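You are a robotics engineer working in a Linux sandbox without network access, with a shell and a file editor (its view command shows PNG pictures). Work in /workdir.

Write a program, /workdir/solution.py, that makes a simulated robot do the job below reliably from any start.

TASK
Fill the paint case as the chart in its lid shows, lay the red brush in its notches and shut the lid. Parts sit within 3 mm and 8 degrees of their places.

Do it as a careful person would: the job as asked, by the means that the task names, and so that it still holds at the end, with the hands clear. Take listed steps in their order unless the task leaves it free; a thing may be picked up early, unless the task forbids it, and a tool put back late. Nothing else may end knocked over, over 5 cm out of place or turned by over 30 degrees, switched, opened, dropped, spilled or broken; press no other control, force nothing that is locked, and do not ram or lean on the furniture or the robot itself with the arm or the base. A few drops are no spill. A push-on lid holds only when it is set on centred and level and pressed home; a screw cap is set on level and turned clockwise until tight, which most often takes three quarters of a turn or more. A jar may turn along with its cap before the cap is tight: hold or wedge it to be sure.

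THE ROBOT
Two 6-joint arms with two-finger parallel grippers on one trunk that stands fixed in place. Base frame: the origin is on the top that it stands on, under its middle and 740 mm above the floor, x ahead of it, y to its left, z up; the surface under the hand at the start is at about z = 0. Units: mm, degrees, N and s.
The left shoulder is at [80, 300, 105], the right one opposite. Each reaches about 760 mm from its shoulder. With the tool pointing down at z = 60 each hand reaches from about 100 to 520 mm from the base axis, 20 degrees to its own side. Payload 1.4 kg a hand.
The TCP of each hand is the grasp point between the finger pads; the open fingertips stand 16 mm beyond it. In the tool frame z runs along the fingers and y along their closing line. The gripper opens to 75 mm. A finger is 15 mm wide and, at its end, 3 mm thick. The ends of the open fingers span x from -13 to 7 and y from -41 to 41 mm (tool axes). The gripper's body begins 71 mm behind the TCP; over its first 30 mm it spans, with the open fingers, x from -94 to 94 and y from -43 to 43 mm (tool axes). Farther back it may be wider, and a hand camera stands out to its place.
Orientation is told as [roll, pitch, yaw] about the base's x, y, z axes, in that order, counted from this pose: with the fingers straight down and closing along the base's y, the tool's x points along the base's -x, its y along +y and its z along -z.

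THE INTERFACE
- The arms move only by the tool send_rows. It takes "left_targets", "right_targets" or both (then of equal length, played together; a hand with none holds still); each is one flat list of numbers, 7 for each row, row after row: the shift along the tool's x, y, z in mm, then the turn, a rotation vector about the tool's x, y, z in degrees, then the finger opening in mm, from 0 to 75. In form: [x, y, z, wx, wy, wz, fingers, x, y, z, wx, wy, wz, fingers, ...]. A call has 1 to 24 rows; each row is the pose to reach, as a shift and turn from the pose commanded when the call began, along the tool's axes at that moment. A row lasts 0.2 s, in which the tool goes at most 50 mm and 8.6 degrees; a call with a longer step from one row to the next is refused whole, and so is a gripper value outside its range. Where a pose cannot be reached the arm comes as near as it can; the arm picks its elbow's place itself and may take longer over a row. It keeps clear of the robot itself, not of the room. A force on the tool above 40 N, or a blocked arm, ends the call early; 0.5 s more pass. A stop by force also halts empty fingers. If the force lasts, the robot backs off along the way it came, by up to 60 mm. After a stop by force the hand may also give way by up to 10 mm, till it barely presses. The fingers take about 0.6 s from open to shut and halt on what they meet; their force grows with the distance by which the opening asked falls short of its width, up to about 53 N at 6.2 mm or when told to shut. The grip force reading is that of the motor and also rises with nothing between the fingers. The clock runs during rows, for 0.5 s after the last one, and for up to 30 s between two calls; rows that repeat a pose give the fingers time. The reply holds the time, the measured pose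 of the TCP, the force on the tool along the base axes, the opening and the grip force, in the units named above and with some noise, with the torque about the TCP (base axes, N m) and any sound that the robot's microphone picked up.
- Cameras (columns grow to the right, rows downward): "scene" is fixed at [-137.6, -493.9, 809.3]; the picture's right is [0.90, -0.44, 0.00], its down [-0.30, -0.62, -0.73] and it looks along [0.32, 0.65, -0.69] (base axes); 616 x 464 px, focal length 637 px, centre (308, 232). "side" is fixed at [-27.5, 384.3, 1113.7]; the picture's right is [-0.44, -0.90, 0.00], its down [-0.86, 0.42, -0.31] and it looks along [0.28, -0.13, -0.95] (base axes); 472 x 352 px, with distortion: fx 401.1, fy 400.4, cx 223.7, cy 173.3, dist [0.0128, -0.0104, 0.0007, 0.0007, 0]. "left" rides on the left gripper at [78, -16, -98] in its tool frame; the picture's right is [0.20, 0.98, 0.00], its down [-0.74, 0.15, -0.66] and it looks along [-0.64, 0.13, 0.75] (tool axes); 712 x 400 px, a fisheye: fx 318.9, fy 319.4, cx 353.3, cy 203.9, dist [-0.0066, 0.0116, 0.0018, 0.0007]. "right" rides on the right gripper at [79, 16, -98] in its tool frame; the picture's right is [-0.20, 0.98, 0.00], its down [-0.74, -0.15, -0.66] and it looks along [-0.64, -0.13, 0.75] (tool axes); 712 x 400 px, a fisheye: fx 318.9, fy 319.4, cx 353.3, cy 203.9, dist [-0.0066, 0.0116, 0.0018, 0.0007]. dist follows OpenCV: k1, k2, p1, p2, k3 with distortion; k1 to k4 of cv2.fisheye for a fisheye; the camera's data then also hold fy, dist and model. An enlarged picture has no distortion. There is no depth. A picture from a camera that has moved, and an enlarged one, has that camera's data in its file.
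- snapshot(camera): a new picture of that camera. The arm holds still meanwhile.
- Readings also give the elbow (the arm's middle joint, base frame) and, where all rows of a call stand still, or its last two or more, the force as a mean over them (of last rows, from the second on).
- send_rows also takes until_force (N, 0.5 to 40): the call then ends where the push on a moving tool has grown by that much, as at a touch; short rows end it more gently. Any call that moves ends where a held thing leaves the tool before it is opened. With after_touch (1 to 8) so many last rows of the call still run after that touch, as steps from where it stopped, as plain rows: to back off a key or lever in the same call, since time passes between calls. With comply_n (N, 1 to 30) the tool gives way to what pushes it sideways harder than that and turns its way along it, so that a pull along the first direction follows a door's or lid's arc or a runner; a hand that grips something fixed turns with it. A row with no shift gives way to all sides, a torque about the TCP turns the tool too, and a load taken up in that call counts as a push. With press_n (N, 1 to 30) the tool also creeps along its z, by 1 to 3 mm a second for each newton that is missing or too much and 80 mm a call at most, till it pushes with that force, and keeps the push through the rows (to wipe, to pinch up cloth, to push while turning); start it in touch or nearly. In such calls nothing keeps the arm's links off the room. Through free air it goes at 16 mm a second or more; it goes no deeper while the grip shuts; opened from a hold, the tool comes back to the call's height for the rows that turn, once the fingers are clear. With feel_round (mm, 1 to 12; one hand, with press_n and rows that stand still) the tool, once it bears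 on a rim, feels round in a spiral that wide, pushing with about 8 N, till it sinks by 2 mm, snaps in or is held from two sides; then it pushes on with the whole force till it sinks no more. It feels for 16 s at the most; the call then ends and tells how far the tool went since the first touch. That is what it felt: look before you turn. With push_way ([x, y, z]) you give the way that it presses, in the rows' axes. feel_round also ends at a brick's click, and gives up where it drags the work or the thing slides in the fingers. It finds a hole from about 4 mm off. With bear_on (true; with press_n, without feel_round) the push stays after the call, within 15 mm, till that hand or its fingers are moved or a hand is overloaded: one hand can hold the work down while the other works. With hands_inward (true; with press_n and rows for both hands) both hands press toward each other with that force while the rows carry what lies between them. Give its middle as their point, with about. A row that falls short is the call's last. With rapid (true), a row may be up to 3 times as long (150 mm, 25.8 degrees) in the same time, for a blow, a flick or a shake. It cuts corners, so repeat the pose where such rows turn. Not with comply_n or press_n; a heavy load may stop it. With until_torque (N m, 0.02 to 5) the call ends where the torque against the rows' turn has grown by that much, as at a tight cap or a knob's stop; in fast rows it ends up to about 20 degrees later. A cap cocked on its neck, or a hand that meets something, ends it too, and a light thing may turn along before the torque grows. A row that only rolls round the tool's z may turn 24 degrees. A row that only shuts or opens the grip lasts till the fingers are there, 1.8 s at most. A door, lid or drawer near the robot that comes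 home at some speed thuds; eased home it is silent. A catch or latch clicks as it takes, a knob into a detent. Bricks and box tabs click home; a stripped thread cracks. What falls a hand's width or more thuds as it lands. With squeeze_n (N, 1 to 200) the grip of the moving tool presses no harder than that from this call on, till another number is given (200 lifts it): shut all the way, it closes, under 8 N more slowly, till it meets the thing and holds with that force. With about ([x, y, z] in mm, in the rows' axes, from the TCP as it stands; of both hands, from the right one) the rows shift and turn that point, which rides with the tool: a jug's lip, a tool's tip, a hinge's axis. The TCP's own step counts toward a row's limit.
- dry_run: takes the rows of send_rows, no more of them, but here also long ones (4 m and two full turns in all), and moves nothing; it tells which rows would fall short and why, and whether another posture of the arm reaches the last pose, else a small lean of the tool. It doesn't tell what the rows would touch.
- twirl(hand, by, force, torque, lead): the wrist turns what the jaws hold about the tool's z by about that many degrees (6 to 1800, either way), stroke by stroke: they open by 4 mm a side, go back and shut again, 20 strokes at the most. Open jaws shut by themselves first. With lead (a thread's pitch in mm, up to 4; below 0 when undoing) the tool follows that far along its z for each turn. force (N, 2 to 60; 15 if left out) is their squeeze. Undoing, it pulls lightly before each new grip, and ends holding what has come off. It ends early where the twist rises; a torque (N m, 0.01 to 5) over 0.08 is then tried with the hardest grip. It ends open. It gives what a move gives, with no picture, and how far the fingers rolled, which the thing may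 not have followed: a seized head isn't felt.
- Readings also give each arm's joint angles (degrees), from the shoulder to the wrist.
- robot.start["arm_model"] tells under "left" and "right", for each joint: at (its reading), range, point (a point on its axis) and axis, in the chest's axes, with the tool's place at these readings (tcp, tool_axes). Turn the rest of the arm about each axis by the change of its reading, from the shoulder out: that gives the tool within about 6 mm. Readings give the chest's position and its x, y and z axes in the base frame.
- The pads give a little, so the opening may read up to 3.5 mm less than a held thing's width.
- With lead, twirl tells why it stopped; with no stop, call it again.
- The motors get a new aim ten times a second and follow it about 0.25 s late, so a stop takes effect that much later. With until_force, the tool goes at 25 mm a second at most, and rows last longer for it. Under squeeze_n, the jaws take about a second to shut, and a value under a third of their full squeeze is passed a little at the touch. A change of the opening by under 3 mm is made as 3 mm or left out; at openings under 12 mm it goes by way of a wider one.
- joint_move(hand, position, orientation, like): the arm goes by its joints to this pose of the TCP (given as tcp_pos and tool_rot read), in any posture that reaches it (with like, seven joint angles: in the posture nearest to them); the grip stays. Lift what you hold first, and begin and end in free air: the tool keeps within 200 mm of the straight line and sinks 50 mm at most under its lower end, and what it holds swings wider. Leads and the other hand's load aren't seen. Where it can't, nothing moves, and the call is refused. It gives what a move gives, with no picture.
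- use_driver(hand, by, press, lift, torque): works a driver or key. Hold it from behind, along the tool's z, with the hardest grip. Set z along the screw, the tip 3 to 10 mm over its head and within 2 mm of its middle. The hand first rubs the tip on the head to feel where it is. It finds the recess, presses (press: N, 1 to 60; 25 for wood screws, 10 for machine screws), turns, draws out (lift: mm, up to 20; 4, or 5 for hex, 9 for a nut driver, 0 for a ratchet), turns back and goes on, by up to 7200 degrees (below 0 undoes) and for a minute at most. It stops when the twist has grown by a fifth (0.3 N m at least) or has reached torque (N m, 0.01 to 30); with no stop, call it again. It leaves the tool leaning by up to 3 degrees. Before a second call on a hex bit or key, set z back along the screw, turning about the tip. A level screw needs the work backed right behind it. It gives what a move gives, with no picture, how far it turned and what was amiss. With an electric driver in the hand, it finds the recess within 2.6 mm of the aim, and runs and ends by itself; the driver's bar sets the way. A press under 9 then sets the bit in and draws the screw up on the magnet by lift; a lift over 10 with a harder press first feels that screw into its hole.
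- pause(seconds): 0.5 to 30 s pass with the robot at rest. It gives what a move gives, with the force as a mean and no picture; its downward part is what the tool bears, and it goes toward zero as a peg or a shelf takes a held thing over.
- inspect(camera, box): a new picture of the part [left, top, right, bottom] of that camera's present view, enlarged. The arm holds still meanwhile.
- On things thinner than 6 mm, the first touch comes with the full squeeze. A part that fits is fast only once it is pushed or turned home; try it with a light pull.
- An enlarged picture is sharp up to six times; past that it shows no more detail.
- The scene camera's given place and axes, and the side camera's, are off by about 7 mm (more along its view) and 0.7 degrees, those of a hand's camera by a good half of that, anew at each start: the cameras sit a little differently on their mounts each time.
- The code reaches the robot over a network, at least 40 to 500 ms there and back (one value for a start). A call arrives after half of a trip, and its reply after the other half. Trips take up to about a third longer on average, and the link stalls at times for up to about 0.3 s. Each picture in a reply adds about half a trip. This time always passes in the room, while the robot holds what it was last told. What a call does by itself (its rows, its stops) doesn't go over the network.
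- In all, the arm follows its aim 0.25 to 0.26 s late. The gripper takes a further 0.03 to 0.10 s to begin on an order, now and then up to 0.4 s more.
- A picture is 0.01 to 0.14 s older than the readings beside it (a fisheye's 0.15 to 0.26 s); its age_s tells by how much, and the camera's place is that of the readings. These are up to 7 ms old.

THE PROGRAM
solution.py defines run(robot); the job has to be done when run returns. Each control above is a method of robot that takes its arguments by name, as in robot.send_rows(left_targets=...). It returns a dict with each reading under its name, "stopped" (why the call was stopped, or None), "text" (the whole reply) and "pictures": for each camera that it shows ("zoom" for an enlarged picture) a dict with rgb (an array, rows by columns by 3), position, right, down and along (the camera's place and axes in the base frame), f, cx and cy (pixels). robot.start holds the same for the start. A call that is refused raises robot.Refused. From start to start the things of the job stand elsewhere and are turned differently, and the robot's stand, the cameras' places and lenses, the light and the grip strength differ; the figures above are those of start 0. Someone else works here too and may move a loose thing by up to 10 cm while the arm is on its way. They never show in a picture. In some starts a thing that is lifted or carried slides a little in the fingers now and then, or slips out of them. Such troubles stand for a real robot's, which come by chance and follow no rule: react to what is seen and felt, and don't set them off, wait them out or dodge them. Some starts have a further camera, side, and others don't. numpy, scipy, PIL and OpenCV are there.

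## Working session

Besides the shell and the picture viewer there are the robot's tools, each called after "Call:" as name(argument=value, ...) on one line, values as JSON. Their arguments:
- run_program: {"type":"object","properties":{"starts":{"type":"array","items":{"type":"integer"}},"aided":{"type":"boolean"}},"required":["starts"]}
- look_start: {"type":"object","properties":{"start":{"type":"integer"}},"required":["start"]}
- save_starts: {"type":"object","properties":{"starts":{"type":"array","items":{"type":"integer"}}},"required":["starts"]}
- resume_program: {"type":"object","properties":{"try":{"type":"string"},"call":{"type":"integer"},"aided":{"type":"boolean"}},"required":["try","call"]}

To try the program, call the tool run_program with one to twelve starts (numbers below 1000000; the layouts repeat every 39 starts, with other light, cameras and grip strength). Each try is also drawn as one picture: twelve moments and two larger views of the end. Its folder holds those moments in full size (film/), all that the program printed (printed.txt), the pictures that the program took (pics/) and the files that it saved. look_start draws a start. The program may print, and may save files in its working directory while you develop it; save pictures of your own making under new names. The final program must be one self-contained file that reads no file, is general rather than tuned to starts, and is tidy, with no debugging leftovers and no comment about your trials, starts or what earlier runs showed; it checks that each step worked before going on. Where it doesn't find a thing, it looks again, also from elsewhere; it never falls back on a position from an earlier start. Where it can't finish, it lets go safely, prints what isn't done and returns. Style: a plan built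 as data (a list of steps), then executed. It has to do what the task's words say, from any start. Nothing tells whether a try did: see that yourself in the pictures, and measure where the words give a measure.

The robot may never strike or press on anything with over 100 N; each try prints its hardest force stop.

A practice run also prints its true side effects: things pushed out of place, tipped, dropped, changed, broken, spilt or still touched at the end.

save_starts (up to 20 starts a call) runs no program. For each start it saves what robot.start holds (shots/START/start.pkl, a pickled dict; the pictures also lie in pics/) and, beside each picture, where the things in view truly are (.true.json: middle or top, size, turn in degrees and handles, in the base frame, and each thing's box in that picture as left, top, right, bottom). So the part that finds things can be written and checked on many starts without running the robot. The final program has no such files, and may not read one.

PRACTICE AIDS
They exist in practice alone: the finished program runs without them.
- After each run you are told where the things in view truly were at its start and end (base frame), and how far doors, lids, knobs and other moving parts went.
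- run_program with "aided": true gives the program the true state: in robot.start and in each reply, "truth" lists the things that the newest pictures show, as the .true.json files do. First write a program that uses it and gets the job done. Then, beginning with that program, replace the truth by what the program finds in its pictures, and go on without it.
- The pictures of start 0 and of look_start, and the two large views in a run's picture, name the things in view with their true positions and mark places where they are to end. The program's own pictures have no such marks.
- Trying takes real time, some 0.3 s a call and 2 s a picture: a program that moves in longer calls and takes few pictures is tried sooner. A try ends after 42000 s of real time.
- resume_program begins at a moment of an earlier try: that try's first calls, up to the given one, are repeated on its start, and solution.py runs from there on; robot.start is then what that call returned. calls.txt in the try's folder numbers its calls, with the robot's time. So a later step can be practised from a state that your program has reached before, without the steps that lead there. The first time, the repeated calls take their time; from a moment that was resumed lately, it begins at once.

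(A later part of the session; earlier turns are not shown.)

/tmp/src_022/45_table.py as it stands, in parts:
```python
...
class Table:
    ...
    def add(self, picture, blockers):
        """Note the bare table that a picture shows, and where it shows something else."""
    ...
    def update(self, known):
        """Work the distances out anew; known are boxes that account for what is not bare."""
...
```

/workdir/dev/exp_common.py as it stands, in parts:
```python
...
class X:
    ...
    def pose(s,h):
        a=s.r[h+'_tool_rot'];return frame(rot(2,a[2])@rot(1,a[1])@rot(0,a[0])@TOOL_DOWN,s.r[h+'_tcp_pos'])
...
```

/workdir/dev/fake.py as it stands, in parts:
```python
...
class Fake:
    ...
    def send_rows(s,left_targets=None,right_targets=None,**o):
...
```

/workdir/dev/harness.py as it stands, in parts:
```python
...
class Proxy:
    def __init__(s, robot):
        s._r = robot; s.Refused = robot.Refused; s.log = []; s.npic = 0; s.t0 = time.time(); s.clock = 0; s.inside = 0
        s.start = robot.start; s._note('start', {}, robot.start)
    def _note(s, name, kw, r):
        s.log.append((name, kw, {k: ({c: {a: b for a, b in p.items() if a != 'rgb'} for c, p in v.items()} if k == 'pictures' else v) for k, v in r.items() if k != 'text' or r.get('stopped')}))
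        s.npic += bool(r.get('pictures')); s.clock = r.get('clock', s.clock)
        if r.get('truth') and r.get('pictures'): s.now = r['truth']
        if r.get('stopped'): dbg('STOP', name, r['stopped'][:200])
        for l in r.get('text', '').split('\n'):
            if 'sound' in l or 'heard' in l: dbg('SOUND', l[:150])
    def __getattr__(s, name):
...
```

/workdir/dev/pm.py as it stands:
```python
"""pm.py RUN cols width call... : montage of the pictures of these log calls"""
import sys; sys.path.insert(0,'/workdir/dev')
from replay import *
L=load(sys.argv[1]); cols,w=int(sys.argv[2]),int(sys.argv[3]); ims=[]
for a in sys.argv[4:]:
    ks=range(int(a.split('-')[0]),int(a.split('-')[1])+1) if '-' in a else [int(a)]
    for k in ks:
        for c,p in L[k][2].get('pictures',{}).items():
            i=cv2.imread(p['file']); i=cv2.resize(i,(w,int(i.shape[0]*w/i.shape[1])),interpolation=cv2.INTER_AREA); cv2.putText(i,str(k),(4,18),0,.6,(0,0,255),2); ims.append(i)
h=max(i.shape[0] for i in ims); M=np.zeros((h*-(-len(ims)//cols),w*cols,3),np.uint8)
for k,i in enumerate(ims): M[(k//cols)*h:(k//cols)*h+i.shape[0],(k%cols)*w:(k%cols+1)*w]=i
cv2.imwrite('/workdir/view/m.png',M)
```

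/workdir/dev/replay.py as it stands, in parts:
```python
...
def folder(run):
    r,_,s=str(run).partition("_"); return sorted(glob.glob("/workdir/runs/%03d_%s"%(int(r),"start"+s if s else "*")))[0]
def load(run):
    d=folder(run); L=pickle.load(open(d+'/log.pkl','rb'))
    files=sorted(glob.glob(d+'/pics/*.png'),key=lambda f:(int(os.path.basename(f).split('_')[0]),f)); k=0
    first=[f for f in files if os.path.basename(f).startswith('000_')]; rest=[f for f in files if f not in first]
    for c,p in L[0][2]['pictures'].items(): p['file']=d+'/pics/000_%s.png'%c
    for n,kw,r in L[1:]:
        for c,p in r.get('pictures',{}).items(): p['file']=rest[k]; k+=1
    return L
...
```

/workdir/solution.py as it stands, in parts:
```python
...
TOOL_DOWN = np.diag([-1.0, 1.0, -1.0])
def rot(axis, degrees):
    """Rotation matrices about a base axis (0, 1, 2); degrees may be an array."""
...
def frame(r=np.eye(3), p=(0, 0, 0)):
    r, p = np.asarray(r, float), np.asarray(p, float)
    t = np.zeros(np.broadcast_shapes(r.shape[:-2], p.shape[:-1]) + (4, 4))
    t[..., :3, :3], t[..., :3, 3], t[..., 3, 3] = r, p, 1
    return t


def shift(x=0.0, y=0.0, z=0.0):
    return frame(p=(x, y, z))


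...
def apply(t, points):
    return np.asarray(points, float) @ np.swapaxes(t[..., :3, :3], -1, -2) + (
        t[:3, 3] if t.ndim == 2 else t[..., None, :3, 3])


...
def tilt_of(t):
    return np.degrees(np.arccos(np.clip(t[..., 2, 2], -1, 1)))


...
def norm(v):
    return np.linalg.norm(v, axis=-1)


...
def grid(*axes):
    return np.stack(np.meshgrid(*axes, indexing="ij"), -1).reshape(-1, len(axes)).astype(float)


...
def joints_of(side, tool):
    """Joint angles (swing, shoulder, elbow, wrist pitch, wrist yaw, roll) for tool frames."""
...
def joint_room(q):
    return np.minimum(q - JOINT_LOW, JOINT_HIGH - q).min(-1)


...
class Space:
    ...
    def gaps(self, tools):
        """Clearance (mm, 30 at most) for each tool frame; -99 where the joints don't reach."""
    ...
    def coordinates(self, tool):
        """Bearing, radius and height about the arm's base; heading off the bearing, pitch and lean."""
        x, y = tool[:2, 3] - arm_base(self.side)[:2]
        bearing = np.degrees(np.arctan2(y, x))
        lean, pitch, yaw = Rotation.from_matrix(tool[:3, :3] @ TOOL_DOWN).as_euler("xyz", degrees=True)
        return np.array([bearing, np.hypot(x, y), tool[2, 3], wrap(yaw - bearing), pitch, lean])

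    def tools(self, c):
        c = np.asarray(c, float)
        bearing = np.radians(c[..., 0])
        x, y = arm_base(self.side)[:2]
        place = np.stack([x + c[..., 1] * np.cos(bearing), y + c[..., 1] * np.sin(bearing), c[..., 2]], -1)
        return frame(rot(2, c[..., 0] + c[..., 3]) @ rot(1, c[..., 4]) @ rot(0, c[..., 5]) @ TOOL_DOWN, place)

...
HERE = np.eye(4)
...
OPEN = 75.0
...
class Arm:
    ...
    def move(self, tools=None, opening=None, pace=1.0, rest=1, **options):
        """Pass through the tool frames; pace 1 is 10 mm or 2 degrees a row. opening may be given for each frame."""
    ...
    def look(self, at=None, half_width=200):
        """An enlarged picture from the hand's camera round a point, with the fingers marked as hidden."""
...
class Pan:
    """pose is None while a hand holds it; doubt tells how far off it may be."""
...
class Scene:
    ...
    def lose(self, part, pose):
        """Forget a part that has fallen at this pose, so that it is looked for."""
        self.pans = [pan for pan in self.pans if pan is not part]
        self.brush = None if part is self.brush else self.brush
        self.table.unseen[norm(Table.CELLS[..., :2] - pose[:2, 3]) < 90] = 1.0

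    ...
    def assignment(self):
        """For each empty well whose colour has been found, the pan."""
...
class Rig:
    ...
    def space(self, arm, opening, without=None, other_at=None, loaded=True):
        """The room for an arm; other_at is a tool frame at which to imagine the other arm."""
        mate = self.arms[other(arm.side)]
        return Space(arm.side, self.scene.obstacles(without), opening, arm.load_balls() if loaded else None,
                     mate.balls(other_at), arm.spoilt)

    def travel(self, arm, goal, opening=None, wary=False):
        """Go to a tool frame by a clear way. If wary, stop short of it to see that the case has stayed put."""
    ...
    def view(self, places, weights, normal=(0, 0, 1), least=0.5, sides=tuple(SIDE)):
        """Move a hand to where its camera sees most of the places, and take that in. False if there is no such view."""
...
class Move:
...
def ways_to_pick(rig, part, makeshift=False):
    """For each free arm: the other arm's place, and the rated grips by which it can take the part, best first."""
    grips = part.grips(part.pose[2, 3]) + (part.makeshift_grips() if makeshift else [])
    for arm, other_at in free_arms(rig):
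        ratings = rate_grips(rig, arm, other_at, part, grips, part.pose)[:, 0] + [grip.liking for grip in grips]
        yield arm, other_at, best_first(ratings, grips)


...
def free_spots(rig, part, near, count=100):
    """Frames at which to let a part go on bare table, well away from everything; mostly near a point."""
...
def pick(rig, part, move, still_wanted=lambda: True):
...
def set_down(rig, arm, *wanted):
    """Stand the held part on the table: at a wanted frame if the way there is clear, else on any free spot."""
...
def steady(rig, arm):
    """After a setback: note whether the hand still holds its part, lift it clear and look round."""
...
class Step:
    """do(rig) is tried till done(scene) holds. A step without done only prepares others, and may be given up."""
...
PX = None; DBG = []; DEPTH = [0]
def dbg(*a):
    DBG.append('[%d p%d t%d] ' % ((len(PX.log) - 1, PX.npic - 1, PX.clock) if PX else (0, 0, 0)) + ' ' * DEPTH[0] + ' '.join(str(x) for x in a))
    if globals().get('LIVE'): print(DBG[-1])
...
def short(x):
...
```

View /workdir/view/m.png

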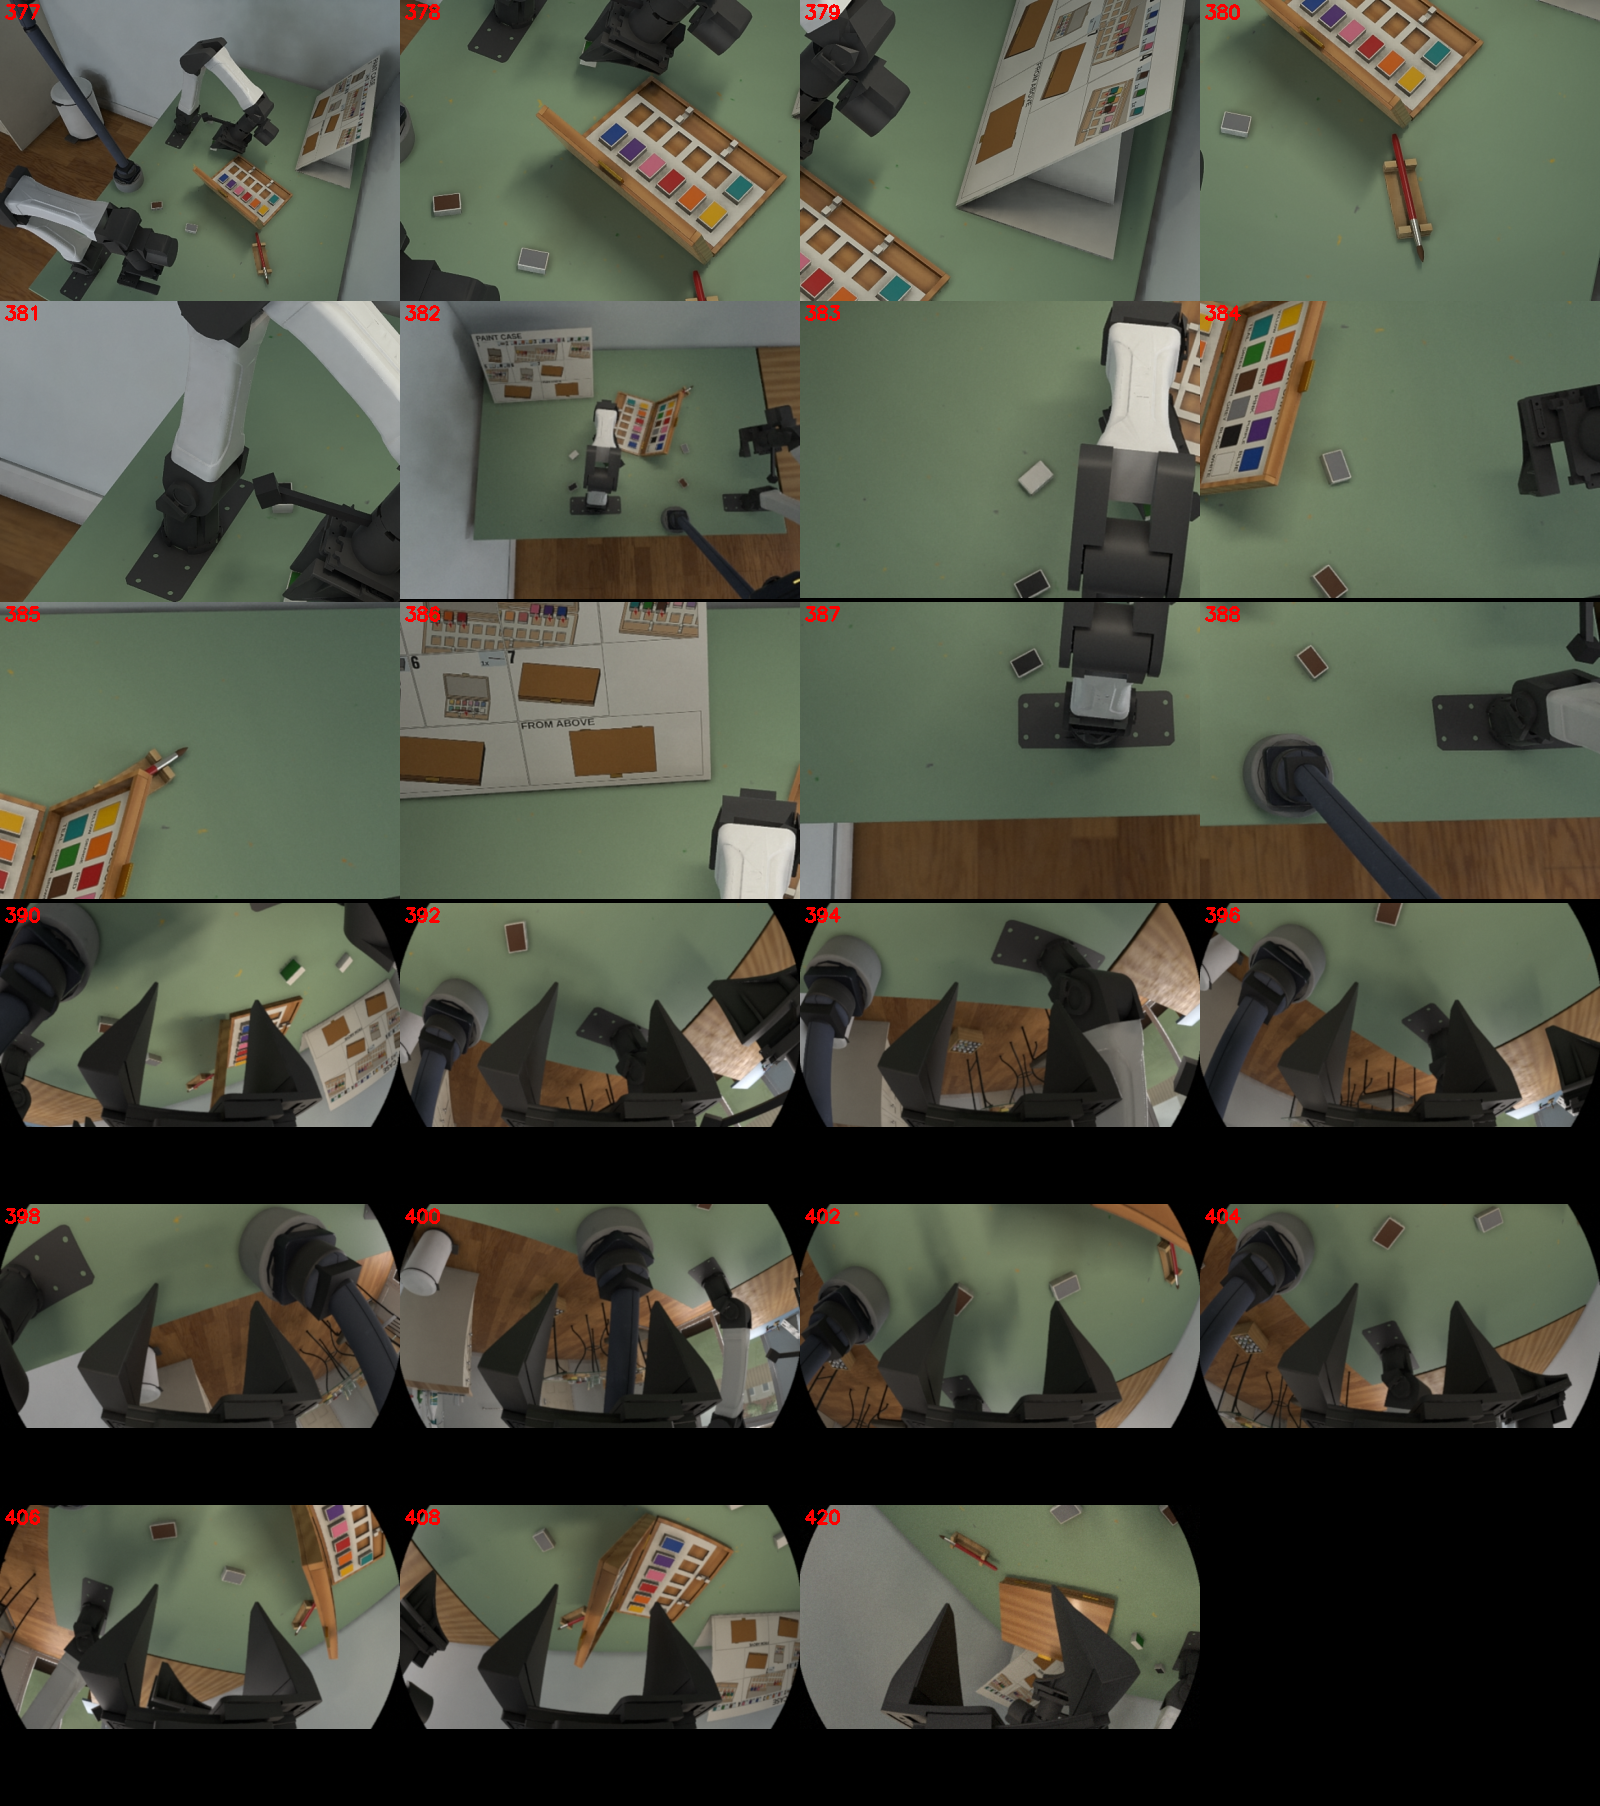

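```bash
cd /workdir; cat dev/build.sh; cat > dev/exp_drop.py <<'E'

FILLED = 0
SHOTS = []
def drop_test(rig):
    scene = rig.scene; rng = np.random.default_rng(5)
    used = []
    for n in range(11):
        pans = [p for p in scene.assignment().values() if p not in used and not any(norm(p.pose[:2, 3] - s['at'][:2]) < 60 for s in SHOTS)]
        rated = [(r[0][0], arm, r[0][1], p) for p in pans for arm, _, r in ways_to_pick(rig, p) if r]
        if not rated: break
        _, arm, grip, pan = max(rated, key=lambda t: t[0] + rng.uniform(0, 6)); used.append(pan)
        try:
            pick(rig, pan, Move(0, arm, grip, HERE))
            colour = pan.colour
            in_case = FILLED > 0 or n % 3 == 2
            for _ in range(3000):
                at = apply(scene.case, np.r_[rng.uniform((-100, -60), (100, 45)), 0]) if in_case else free_spots(rig, pan, arm.tool[:3, 3], 10)[rng.integers(10)][:3, 3] if _ % 100 == 0 or in_case else at
                c = rig.space(arm, OPEN).coordinates(shift(*at) @ frame(TOOL_DOWN))
                c[2:] = rng.uniform((55, -100, -65, -35), (150, 100, 35, 35))
                tool = rig.space(arm, OPEN).tools(c)
                if tilt_of(tool @ arm.load.held) > (10 if in_case else 45) and rig.space(arm, OPEN).gaps(tool)[0] > 14 and joint_room(joints_of(arm.side, tool)) > 6: break
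            rig.travel(arm, tool)
            dbg('DROP', short(arm.tool @ arm.load.held), colour)
            arm.load = None; scene.lose(pan, tool); arm.move(opening=70, rest=4)
            places = at + grid(np.linspace(-60, 60, 5), np.linspace(-60, 60, 5), (15,))
            for heading in rng.uniform(0, 360) + np.array([0, 120, 240]):
                if rig.view(places, np.ones(len(places)), rot(2, heading) @ (0.8, 0, 0.6), sides=[arm.side]):
                    p = arm.look(at, 150)
                    SHOTS.append(dict(n=n, k=len(PX.log) - 1, at=at, colour=colour, pose=p.pose, tool=arm.tool, mount=arm.mount, width=arm.width, gain=p.gain, case=scene.case, filled=list(scene.filled)))
        except Setback as e:
            dbg('!!', e); steady(rig, arm)
            if arm.load: set_down(rig, arm)
        pickle.dump(SHOTS, open('shots.pkl', 'wb'))
def prefill(rig):
    rig.scene.filled = {k: Pan(None, 0) for k in range(FILLED)}
PLAN = [Step('prefill', prefill)] + PLAN[:7] + [Step('drop', drop_test, tries=1)]
E
dev/build.sh dev dev/exp_drop.py; python -c "import ast;ast.parse(open('solution.py').read())"; tail -5 solution.py
```

```text
#!/bin/bash
# build.sh            -> final solution (lines ending in #D are dropped) ; build.sh dev [extra files] -> with harness
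cd /workdir
if [ "$1" = dev ]; then shift; cat src/*.py "$@" dev/harness.py > solution.py; else cat src/*.py | grep -v '#D$' > solution.py; fi
python -c "import ast;ast.parse(open('/workdir/solution.py').read())"
    except Exception: traceback.print_exc(file=sys.stdout); dbg(traceback.format_exc())
    finally:
        print('calls', len(PX.log), 'pics', PX.npic, 'clock', PX.clock, 'real %.0f' % (time.time() - PX.t0), 'robot %.0f' % PX.inside)
        if not globals().get('LIVE'):
            pickle.dump(PX.log, open('log.pkl', 'wb')); open('dbg.txt', 'w').write('\n'.join(DBG) + '\n')
```

Call:
run_program(starts=[42], aided=true)

```text
start 42: the program ran to its end; ended at 397 s after 176 calls; force stops 0; side effects: none; picture: runs/023_start42/film.png
truly, at the start (base frame, mm): paint case middle [343.0, 74.0, 9.0], turned -91.0 degrees; paint pan middle [524.0, 55.0, 8.0], turned -150.0 degrees; paint pan middle [207.0, 175.0, 8.0], turned -108.0 degrees; paint pan middle [310.0, 330.0, 8.0], turned -165.0 degrees; paint pan middle [106.0, -95.0, 8.0], turned 93.0 degrees; paint pan middle [281.0, 271.0, 8.0], turned -130.0 degrees; paint pan middle [500.0, -62.0, 8.0], turned -108.0 degrees; paint pan middle [153.0, 258.0, 8.0], turned 52.0 degrees; paint pan middle [186.0, -248.0, 8.0], turned 154.0 degrees; paint pan middle [315.0, -329.0, 8.0], turned 156.0 degrees; paint pan middle [584.0, -86.0, 8.0], turned 177.0 degrees; paint pan middle [225.0, 430.0, 8.0], turned -103.0 degrees; paint pan middle [398.0, 256.0, 8.0], turned -145.0 degrees; watercolour brush middle [411.0, -145.0, 18.0], turned -95.0 degrees; brush rest middle [411.0, -145.0, 10.0], turned -95.0 degrees; leaflet middle [591.0, 381.0, 133.0], turned -83.0 degrees
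truly, at the end (base frame, mm): 
truly, parts that move: paint case lid turns from 0 (shut) to 112 (open) degrees: 112 at the start, 112 to 112 on the way, 112 at the end
The case is filled, the brush laid in and the lid shut.
calls 177 pics 83 clock 396.9 real 324 robot 228
```

```bash
cd /workdir; grep -E "DROP|!!" runs/023_start42/dbg.txt | cut -c1-150; sed -i 's/^FILLED = 0/FILLED = 7/' dev/exp_drop.py; dev/build.sh dev dev/exp_drop.py; ls runs/023_start42 runs/022_start63; sed -n 374,379p runs/022_start63/calls.txt | cut -c1-150
```

```text
[34 p19 t76]  DROP (247 -137 63 y-115 t55) [0.1 0.4 0.1]
[47 p26 t101]   !! Moved the pan was not where it had been
[47 p26 t101]  !! the pan was not where it had been
[49 p27 t106]   !! Moved the pan was not where it had been
[49 p27 t106]  !! the pan was not where it had been
[57 p29 t125]  DROP (228 270 129 y22 t46) [0.3 0.2 0.4]
[75 p37 t167]  DROP (292 284 65 y9 t53) [0.5 0.1 0.1]
[88 p44 t196]   !! Moved the pan was not where it had been
[88 p44 t196]  !! the pan was not where it had been
[96 p46 t219]  DROP (312 -157 47 y-133 t49) [0.2 0.1 0.1]
[117 p55 t263]  DROP (272 264 112 y56 t47) [1.  0.9 0.9]
[133 p64 t297]   !! Moved the pan was not where it had been
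[133 p64 t297]  !! the pan was not where it had been
[147 p68 t334]  DROP (518 -192 84 y69 t89) [0.5 0.5 0.5]
[165 p76 t374]  DROP (478 -114 117 y155 t45) [0.4 0.4 0.4]
runs/022_start63:
calls.txt
dbg.txt
film
film.png
log.pkl
pics
printed.txt
solution.py

runs/023_start42:
calls.txt
dbg.txt
film
film.png
log.pkl
pics
printed.txt
shots.pkl
solution.py
374 722.9 s send_rows
375 732.9 s send_rows
376 738.4 s send_rows
377 738.5 s snapshot
378 739.9 s inspect
379 741.1 s inspect
```

Call:
resume_program(try="022_start63", call=376, aided=true)

```text
start 63: the program ran to its end; ended at 738 s after 0 calls; force stops 0; side effects: pb green is still touched; picture: runs/024_start63/film.png
truly, at the start (base frame, mm): paint case middle [394.0, 153.0, 9.0], turned 161.0 degrees; paint pan middle [330.0, -125.0, 8.0], turned 86.0 degrees; paint pan middle [174.0, 24.0, 8.0], turned 82.0 degrees; paint pan middle [281.0, 594.0, 8.0], turned 93.0 degrees; paint pan middle [161.0, -124.0, 8.0], turned -152.0 degrees; paint pan middle [360.0, 576.0, 8.0], turned -155.0 degrees; paint pan middle [323.0, 307.0, 8.0], turned 3.0 degrees; paint pan middle [106.0, 492.0, 8.0], turned -11.0 degrees; paint pan middle [212.0, 95.0, 8.0], turned -126.0 degrees; paint pan middle [140.0, -47.0, 8.0], turned 124.0 degrees; paint pan middle [279.0, -68.0, 8.0], turned 104.0 degrees; paint pan middle [133.0, 388.0, 8.0], turned 27.0 degrees; paint pan middle [262.0, 382.0, 8.0], turned -139.0 degrees; watercolour brush middle [510.0, -63.0, 18.0], turned -58.0 degrees; paint case lid middle [353.0, 36.0, 84.0], turned to 112.0 degrees (shut 0.0, open 112.0); brush rest middle [510.0, -63.0, 10.0], turned -58.0 degrees
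truly, at the end (base frame, mm): paint case middle [394.0, 153.0, 9.0], turned 161.0 degrees; paint pan middle [463.0, 87.0, 14.0], turned 161.0 degrees; paint pan middle [431.0, 98.0, 14.0], turned 161.0 degrees; paint pan middle [397.0, 109.0, 14.0], turned -20.0 degrees; paint pan middle [365.0, 121.0, 14.0], turned 161.0 degrees; paint pan middle [331.0, 132.0, 14.0], turned 161.0 degrees; paint pan middle [298.0, 144.0, 14.0], turned -19.0 degrees; paint pan middle [482.0, 139.0, 14.0], turned -19.0 degrees; paint pan middle [218.0, 241.0, 48.0], turned 13.0 degrees; paint pan middle [140.0, -47.0, 8.0], turned 124.0 degrees; paint pan middle [279.0, -68.0, 8.0], turned 104.0 degrees; paint pan middle [133.0, 388.0, 8.0], turned 27.0 degrees; paint pan middle [262.0, 382.0, 8.0], turned -139.0 degrees; watercolour brush middle [510.0, -63.0, 18.0], turned -58.0 degrees; paint case lid middle [354.0, 36.0, 84.0], turned to 112.0 degrees (shut 0.0, open 112.0); brush rest middle [510.0, -63.0, 10.0], turned -58.0 degrees
truly, parts that move: paint case lid turns from 0 (shut) to 112 (open) degrees: 112 at the start, 27.8 to 112 on the way, 112 at the end
Traceback (most recent call last):
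  File "solution.py", line 2819, in run
    try: _run(PX)
         ~~~~^^^^
  File "solution.py", line 2706, in run
    rig = Rig(robot)
  File "solution.py", line 2773, in g
    r = f(*a, **k); after(r, *a, **k); return r
  File "solution.py", line 1744, in __init__
    self.arms = {side: Arm(robot, side, self.reckoning) for side in SIDE}
                       ~~~^^^^^^^^^^^^^^^^^^^^^^^^^^^^^
  File "solution.py", line 1250, in __init__
    self.lens = self.adopt(robot.start["pictures"][side])
                           ~~~~~~~~~~~~~~~~~~~~~~~^^^^^^
KeyError: 'left'
calls 1 pics 0 clock 738.4 real 0 robot 0
```

```bash
cd /workdir; python - <<'E'
p='dev/harness.py'; s=open(p).read()
s=s.replace("""        s.start = robot.start; s._note('start', {}, robot.start)
""","""        s.start = robot.start
        if 'left' not in s.start.get('pictures', {}):
            s.start = dict(robot.send_rows(left_targets=[0, 0, 0, 0, 0, 0, 75] * 5, right_targets=[0, 0, 0, 0, 0, 0, 75] * 5)); pics = {}
            for c in ('scene', 'side', 'left', 'right'):
                with suppress(robot.Refused): pics.update(robot.snapshot(camera=c)['pictures'])
            s.start['pictures'] = pics
        s._note('start', {}, s.start)
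""")
open(p,'w').write(s)
E
dev/build.sh dev dev/exp_drop.py; cd dev; python pm.py 23_42 3 520 45-49 86-88 131-133;  f(){ awk -F'[][ ]' -v A=$2 -v B=$3 '{k=$2+0} (k>=A&&k<=B)' ../runs/023_start$1/dbg.txt|cut -c1-150; }; f 42 44 49; f 42 85 88; f 42 127 133
```

```text
[44 p25 t92]  pick pan(228 422 0 y75 t0) Move(0.0 left w36 (-1 -0 23 y180 t0) ->(0 0 0 y0 t0))
[44 p25 t92]   travel right (225 -395 130 y150 t10) 
[45 p25 t99]   travel left (228 421 83 y-105 t0) 52.0 
[47 p26 t101]   pic left case None pans 12 as 12 chart 12 brush (7, 1) [ 0.5  0.7  0.3  3.1  3.7 -0.6]
[47 p26 t101]   !! Moved the pan was not where it had been
[47 p26 t101]  !! the pan was not where it had been
[47 p26 t101]  steady left 
[47 p26 t101]  pick pan(210 169 0 y72 t0) Move(0.0 left w36 (1 -0 24 y180 t10) ->(0 0 0 y0 t0))
[47 p26 t101]   travel left (210 170 84 y-108 t10) 52.0 
[49 p27 t106]   pic left case ('0.79', (15, 1)) pans 12 as 12 chart 12 brush (7, 1) [ 0.5  0.1  0.8  2.8  3.7 -1.6]
[49 p27 t106]   !! Moved the pan was not where it had been
[49 p27 t106]  !! the pan was not where it had been
[49 p27 t106]  steady left 
[49 p27 t106]  pick pan(274 270 0 y49 t0) Move(0.0 left w36 (-1 -0 23 y180 t0) ->(0 0 0 y0 t0))
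[49 p27 t106]   travel left (274 269 83 y-131 t0) 52.0 
[85 p43 t184]  pick pan(112 -101 0 y92 t0) Move(0.0 right w36 (-1 -0 23 y180 t0) ->(0 0 0 y0 t0))
[85 p43 t184]   travel left (225 395 130 y-150 t10) 
[86 p43 t192]   travel right (112 -102 83 y-88 t0) 52.0 
[88 p44 t196]   pic right case ('0.88', (16, 1)) pans 13 as 10 chart 12 brush (7, 1) [ 1.7  0.4 -0.1  0.2  0.1  0.6]
[88 p44 t196]   !! Moved the pan was not where it had been
[88 p44 t196]  !! the pan was not where it had been
[88 p44 t196]  steady right 
[88 p44 t196]  pick pan(319 -337 0 y157 t0) Move(0.0 right w36 (1 -0 23 y-0 t0) ->(0 0 0 y0 t0))
[88 p44 t196]   travel right (318 -336 83 y157 t0) 52.0 
[127 p61 t282]  pick pan(366 227 0 y66 t0) Move(0.0 left w36 (-1 0 24 y-0 t10) ->(0 0 0 y0 t0))
[127 p61 t282]   travel left (366 226 84 y66 t10) 52.0
[129 p62 t288]    pic left case ('0.70', (19, 1)) pans 11 as 10 chart 12 brush (7, 1) [ 0.8 -0.5  1.4  2.8  3.2 -1.5]
[131 p63 t293]   pic left case ('0.76', (17, 1)) pans 11 as 10 chart 12 brush (7, 1) [ 0.8 -0.4  1.4  2.9  3.2 -1.5]
[133 p64 t297]   !! Moved the pan was not where it had been
[133 p64 t297]  !! the pan was not where it had been
[133 p64 t297]  steady left
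```

Call:
resume_program(try="022_start63", call=376, aided=true)

```text
start 63: the program ran to its end; ended at 1218 s after 225 calls; force stops 0; side effects: none; picture: runs/025_start63/film.png
truly, at the start (base frame, mm): paint case middle [394.0, 153.0, 9.0], turned 161.0 degrees; paint pan middle [330.0, -125.0, 8.0], turned 86.0 degrees; paint pan middle [174.0, 24.0, 8.0], turned 82.0 degrees; paint pan middle [281.0, 594.0, 8.0], turned 93.0 degrees; paint pan middle [161.0, -124.0, 8.0], turned -152.0 degrees; paint pan middle [360.0, 576.0, 8.0], turned -155.0 degrees; paint pan middle [323.0, 307.0, 8.0], turned 3.0 degrees; paint pan middle [106.0, 492.0, 8.0], turned -11.0 degrees; paint pan middle [212.0, 95.0, 8.0], turned -126.0 degrees; paint pan middle [140.0, -47.0, 8.0], turned 124.0 degrees; paint pan middle [279.0, -68.0, 8.0], turned 104.0 degrees; paint pan middle [133.0, 388.0, 8.0], turned 27.0 degrees; paint pan middle [262.0, 382.0, 8.0], turned -139.0 degrees; watercolour brush middle [510.0, -63.0, 18.0], turned -58.0 degrees; paint case lid middle [353.0, 36.0, 84.0], turned to 112.0 degrees (shut 0.0, open 112.0); brush rest middle [510.0, -63.0, 10.0], turned -58.0 degrees
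truly, at the end (base frame, mm): paint case middle [394.0, 153.0, 9.0], turned 161.0 degrees; paint pan middle [463.0, 86.0, 14.0], turned 161.0 degrees; paint pan middle [431.0, 98.0, 14.0], turned 161.0 degrees; paint pan middle [397.0, 109.0, 14.0], turned -20.0 degrees; paint pan middle [365.0, 121.0, 14.0], turned 161.0 degrees; paint pan middle [331.0, 132.0, 14.0], turned 161.0 degrees; paint pan middle [298.0, 144.0, 14.0], turned -19.0 degrees; paint pan middle [482.0, 139.0, 14.0], turned -19.0 degrees; paint pan middle [203.0, 238.0, 12.0], turned 42.0 degrees; paint pan middle [333.0, 241.0, 22.0], turned 71.0 degrees; paint pan middle [319.0, 189.0, 20.0], turned -179.0 degrees; paint pan middle [405.0, 148.0, 20.0], turned 112.0 degrees; paint pan middle [356.0, 180.0, 19.0], turned 77.0 degrees; watercolour brush middle [510.0, -63.0, 18.0], turned -58.0 degrees; paint case lid middle [354.0, 36.0, 84.0], turned to 112.0 degrees (shut 0.0, open 112.0); brush rest middle [510.0, -63.0, 10.0], turned -58.0 degrees
truly, parts that move: paint case lid turns from 0 (shut) to 112 (open) degrees: 112 at the start, 112 to 112 on the way, 112 at the end
The case is filled, the brush laid in and the lid shut.
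calls 221 pics 101 clock 1218.1 real 464 robot 341
```

```bash
cd /workdir; ls runs | tail -4; cd dev; python - <<'E'
from replay import *
import pickle
ims=[]
for run in ('23_42','25_63'):
    S=pickle.load(open(folder(run)+'/shots.pkl','rb')); print(run,' '.join(str(s['k']) for s in S))
E
grep -E "DROP|!!" ../runs/025_start63/dbg.txt | cut -c1-120; python pm.py 23_42 3 400 131 133
```

```text
022_start63
023_start42
024_start63
025_start63
23_42 38 41 44 61 64 67 79 82 85 100 103 106 121 124 127 151 154 157 169 172 175
25_63 55 58 61 74 77 80 97 100 103 117 121 124 146 149 152 164 167 170 184 187 190 207 211 215
[50 p28 t834]  DROP (396 228 92 y46 t46) [0.3 0.2 0.1]
[70 p36 t880]  DROP (365 218 65 y44 t14) [0.8 0.8 0.7]
[93 p45 t935]  DROP (415 177 81 y169 t54) [0.5 0.5 0.5]
[113 p53 t980]  DROP (535 182 57 y-50 t48) [0.4 0.4 0.4]
[130 p62 t1017]   !! Moved the pan was not where it had been
[130 p62 t1017]  !! the pan was not where it had been
[142 p66 t1040]  DROP (377 207 94 y89 t37) [0.1 0.1 0.1]
[160 p74 t1080]  DROP (334 201 118 y-129 t39) [0.6 0.6 0.6]
[180 p82 t1127]  DROP (494 117 87 y-124 t65) [0.8 0.8 0.7]
[203 p92 t1178]  DROP (476 150 118 y14 t15) [0.9 0.9 0.8]
[219 p100 t1214]   !! Moved the pan was not where it had been
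[219 p100 t1214]  !! the pan was not where it had been
```

```bash
cd /workdir/dev; python - <<'E'
from replay import *
import pickle
ims=[]
for run in ('23_42','25_63'):
    S=pickle.load(open(folder(run)+'/shots.pkl','rb')); L=load(run); seen=set()
    for s in S:
        if s['n'] in seen: continue
        seen.add(s['n'])
        i=cv2.imread(L[s['k']][2]['pictures']['zoom']['file']); i=cv2.resize(i,(390,390),interpolation=cv2.INTER_AREA); cv2.putText(i,'%s %d'%(run,s['k']),(4,18),0,.6,(0,0,255),2); ims.append(i)
ims+=[np.zeros_like(ims[0])]*(-len(ims)%4)
cv2.imwrite('/workdir/view/m.png',np.vstack([np.hstack(ims[k:k+4]) for k in range(0,len(ims),4)]))
for run in ('23_42','25_63'):
    S=pickle.load(open(folder(run)+'/shots.pkl','rb')); L=load(run); seen=set()
    for s in S[2::3]:
        print(run,s['k'],s['at'][:2].round(),[(np.round(t['centre']).astype(int).tolist(),t.get('yaw'),t.get('tilt')) for t in L[s['k']][2]['truth'] if t['name']=='paint pan' and np.hypot(*(t['centre'][:2]-s['at'][:2]))<130 and round(t['centre'][2])!=14])
E
```

```text
23_42 44 [ 245. -156.] [([243, -133, 8], -102.0, 0)]
23_42 67 [214. 260.] []
23_42 85 [281. 269.] []
23_42 106 [ 296. -163.] []
23_42 127 [258. 258.] []
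23_42 157 [ 498. -184.] []
23_42 175 [ 469. -131.] []
25_63 61 [382. 221.] [([339, 241, 22], 71.0, 98)]
25_63 80 [360. 214.] [([338, 241, 22], 71.0, 99), ([359, 188, 19], 70.0, 163)]
25_63 103 [405. 164.] [([338, 241, 22], 71.0, 99), ([443, 243, 13], -27.0, 21), ([356, 188, 18], 71.0, 166)]
25_63 124 [516. 182.] [([443, 243, 13], -27.0, 21), ([548, 122, 8], -110.0, 0)]
25_63 152 [360. 205.] [([333, 241, 22], 71.0, 101), ([443, 243, 13], -27.0, 21), ([372, 282, 8], 98.0, 180), ([356, 182, 18], 81.0, 165)]
25_63 170 [327. 210.] [([203, 238, 12], 42.0, 90), ([333, 241, 22], 71.0, 101), ([319, 189, 20], -179.0, 3), ([372, 282, 8], 98.0, 180), ([356, 180, 19], 77.0, 164)]
25_63 190 [490. 138.] []
25_63 215 [469. 143.] [([405, 148, 20], 112.0, 0), ([356, 180, 19], 77.0, 164)]
```

View /workdir/view/m.png

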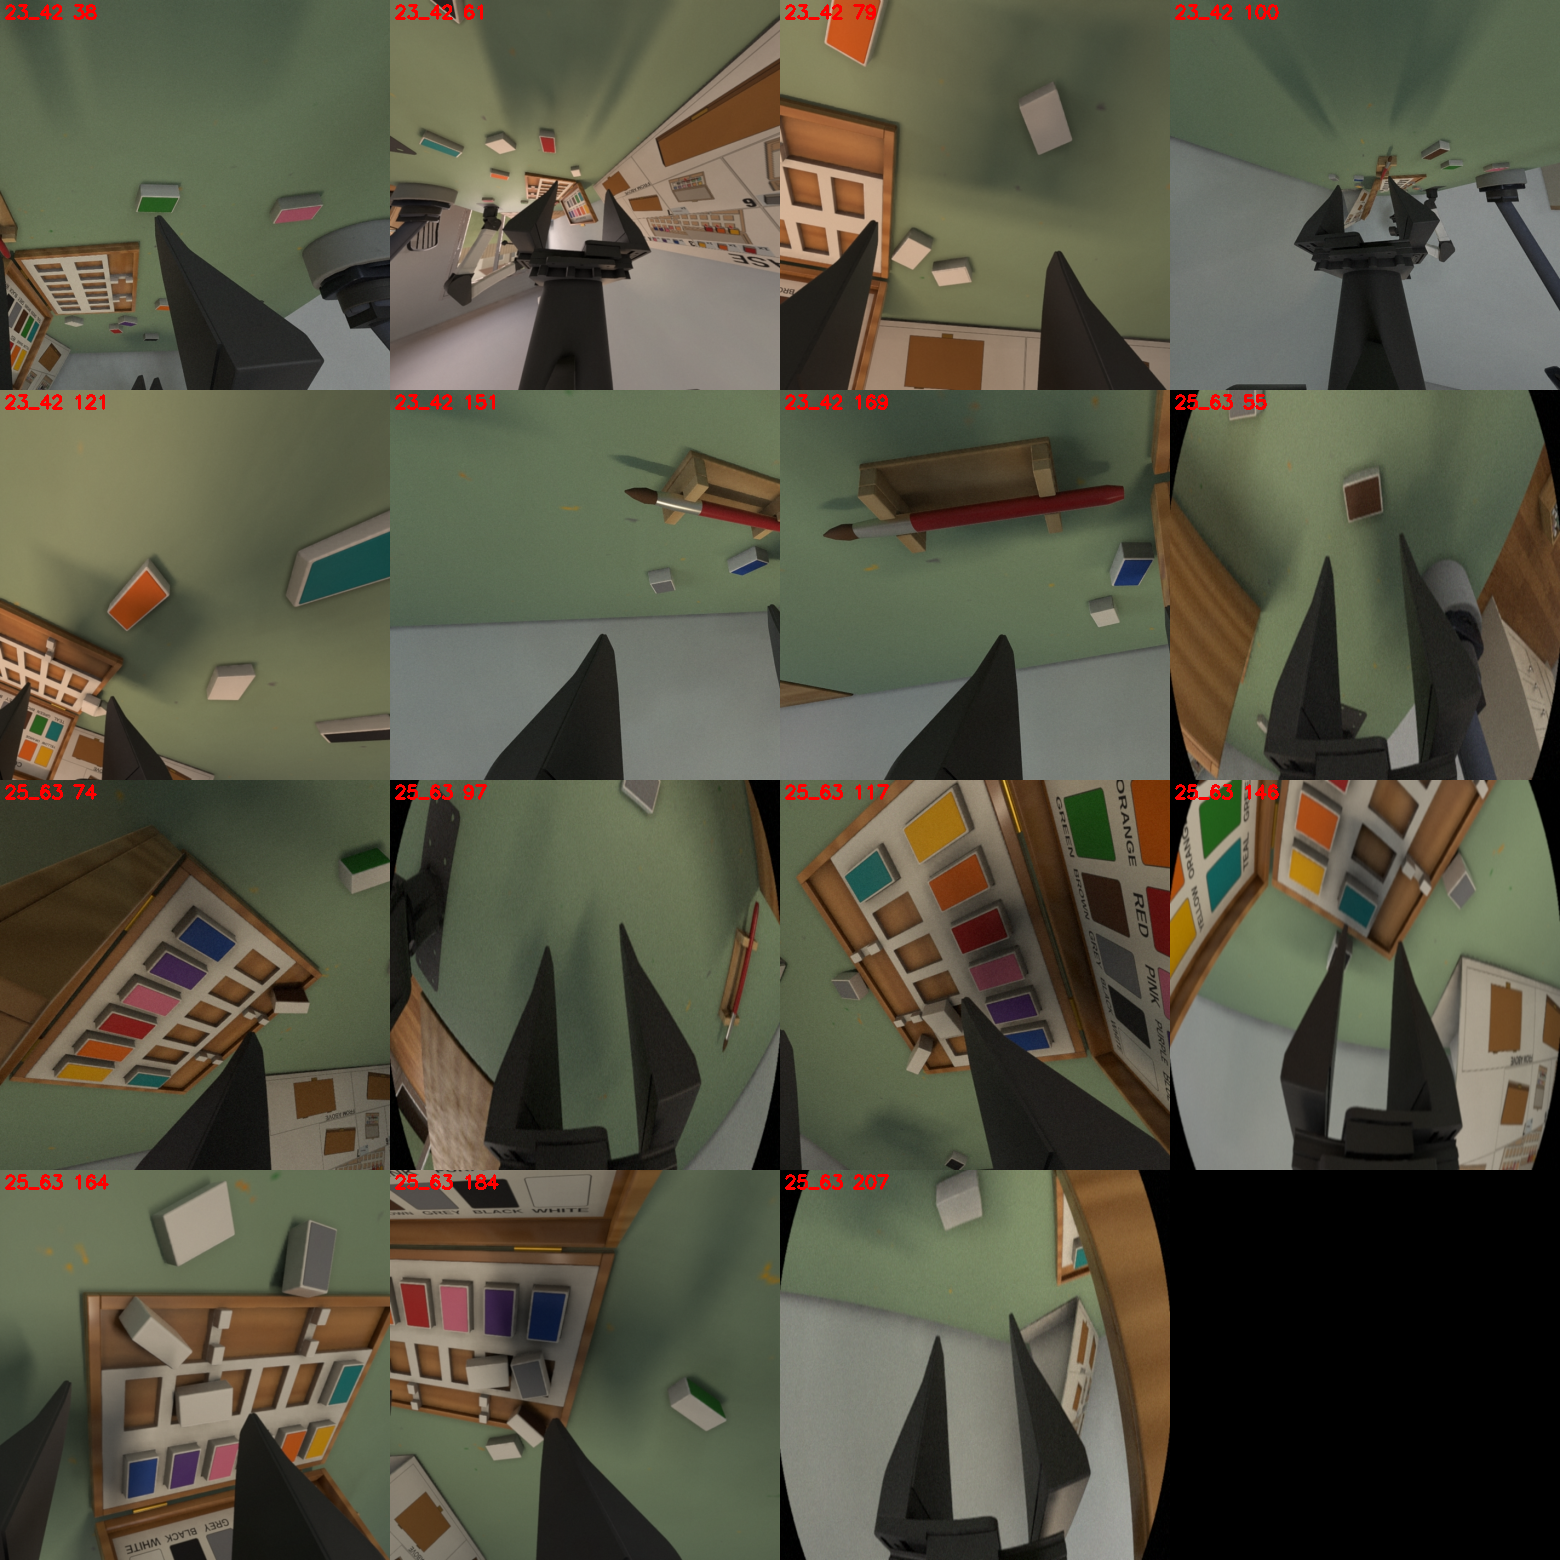

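```bash
cd /workdir; cd dev; ls ../runs/025_start63/pics | head -8 | tr '\n' ' '; python - <<'E'
p='replay.py'; s=open(p).read()
if 'resumed' not in s:
    s=s.replace("""    for c,p in L[0][2]['pictures'].items(): p['file']=d+'/pics/000_%s.png'%c
""","""    resumed=L[0][2]['clock']>1
    for c,p in L[0][2]['pictures'].items(): p['file']=rest.pop(0) if resumed else d+'/pics/000_%s.png'%c
""")
    open(p,'w').write(s)
E
python - <<'E'
from replay import *
import pickle
for run in ('23_42','25_63'):
    S=pickle.load(open(folder(run)+'/shots.pkl','rb')); L=load(run); known=[]
    for s in S[::3]:
        new={}
        for k in range(s['k']-3,min(s['k']+9,len(L))):
            for t in L[k][2].get('truth') or []:
                if t['name']=='paint pan' and np.hypot(*(t['centre'][:2]-s['at'][:2]))<200 and round(t['centre'][2])!=14: new[tuple(np.round(t['centre']).astype(int).tolist())]=(int(t.get('yaw',0)),t.get('tilt'))
        print(run,s['k'],s['at'][:2].round(),new)
E
```

```text
428_scene.json 428_scene.png 429_side.json 429_side.png 430_left.json 430_left.png 431_right.json 431_right.png 23_42 38 [ 245. -156.] {(106, -95, 8): (93, 0), (243, -133, 8): (-102, 0), (315, -329, 8): (156, 0)}
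23_42 61 [214. 260.] {}
23_42 79 [281. 269.] {}
23_42 100 [ 296. -163.] {}
23_42 121 [258. 258.] {}
23_42 151 [ 498. -184.] {}
23_42 169 [ 469. -131.] {}
25_63 55 [382. 221.] {(203, 238, 12): (42, 90), (339, 241, 22): (71, 98)}
25_63 74 [360. 214.] {(203, 238, 12): (42, 90), (338, 241, 22): (71, 99), (359, 188, 19): (70, 163)}
25_63 97 [405. 164.] {(338, 241, 22): (71, 99), (443, 243, 13): (-27, 21), (356, 188, 18): (71, 166)}
25_63 117 [516. 182.] {(338, 241, 22): (71, 99), (443, 243, 13): (-27, 21), (548, 122, 8): (-110, 0), (356, 188, 18): (71, 166)}
25_63 146 [360. 205.] {(203, 238, 12): (42, 90), (333, 241, 22): (71, 101), (443, 243, 13): (-27, 21), (372, 282, 8): (98, 180), (356, 182, 18): (81, 165)}
25_63 164 [327. 210.] {(203, 238, 12): (42, 90), (333, 241, 22): (71, 101), (319, 189, 20): (-179, 3), (372, 282, 8): (98, 180), (356, 180, 19): (77, 164)}
25_63 184 [490. 138.] {(333, 241, 22): (71, 101), (319, 189, 20): (-179, 3), (557, -7, 8): (56, 180), (356, 180, 19): (77, 164)}
25_63 207 [469. 143.] {(333, 241, 22): (71, 101), (319, 189, 20): (-179, 3), (405, 148, 20): (112, 0), (356, 180, 19): (77, 164)}
```

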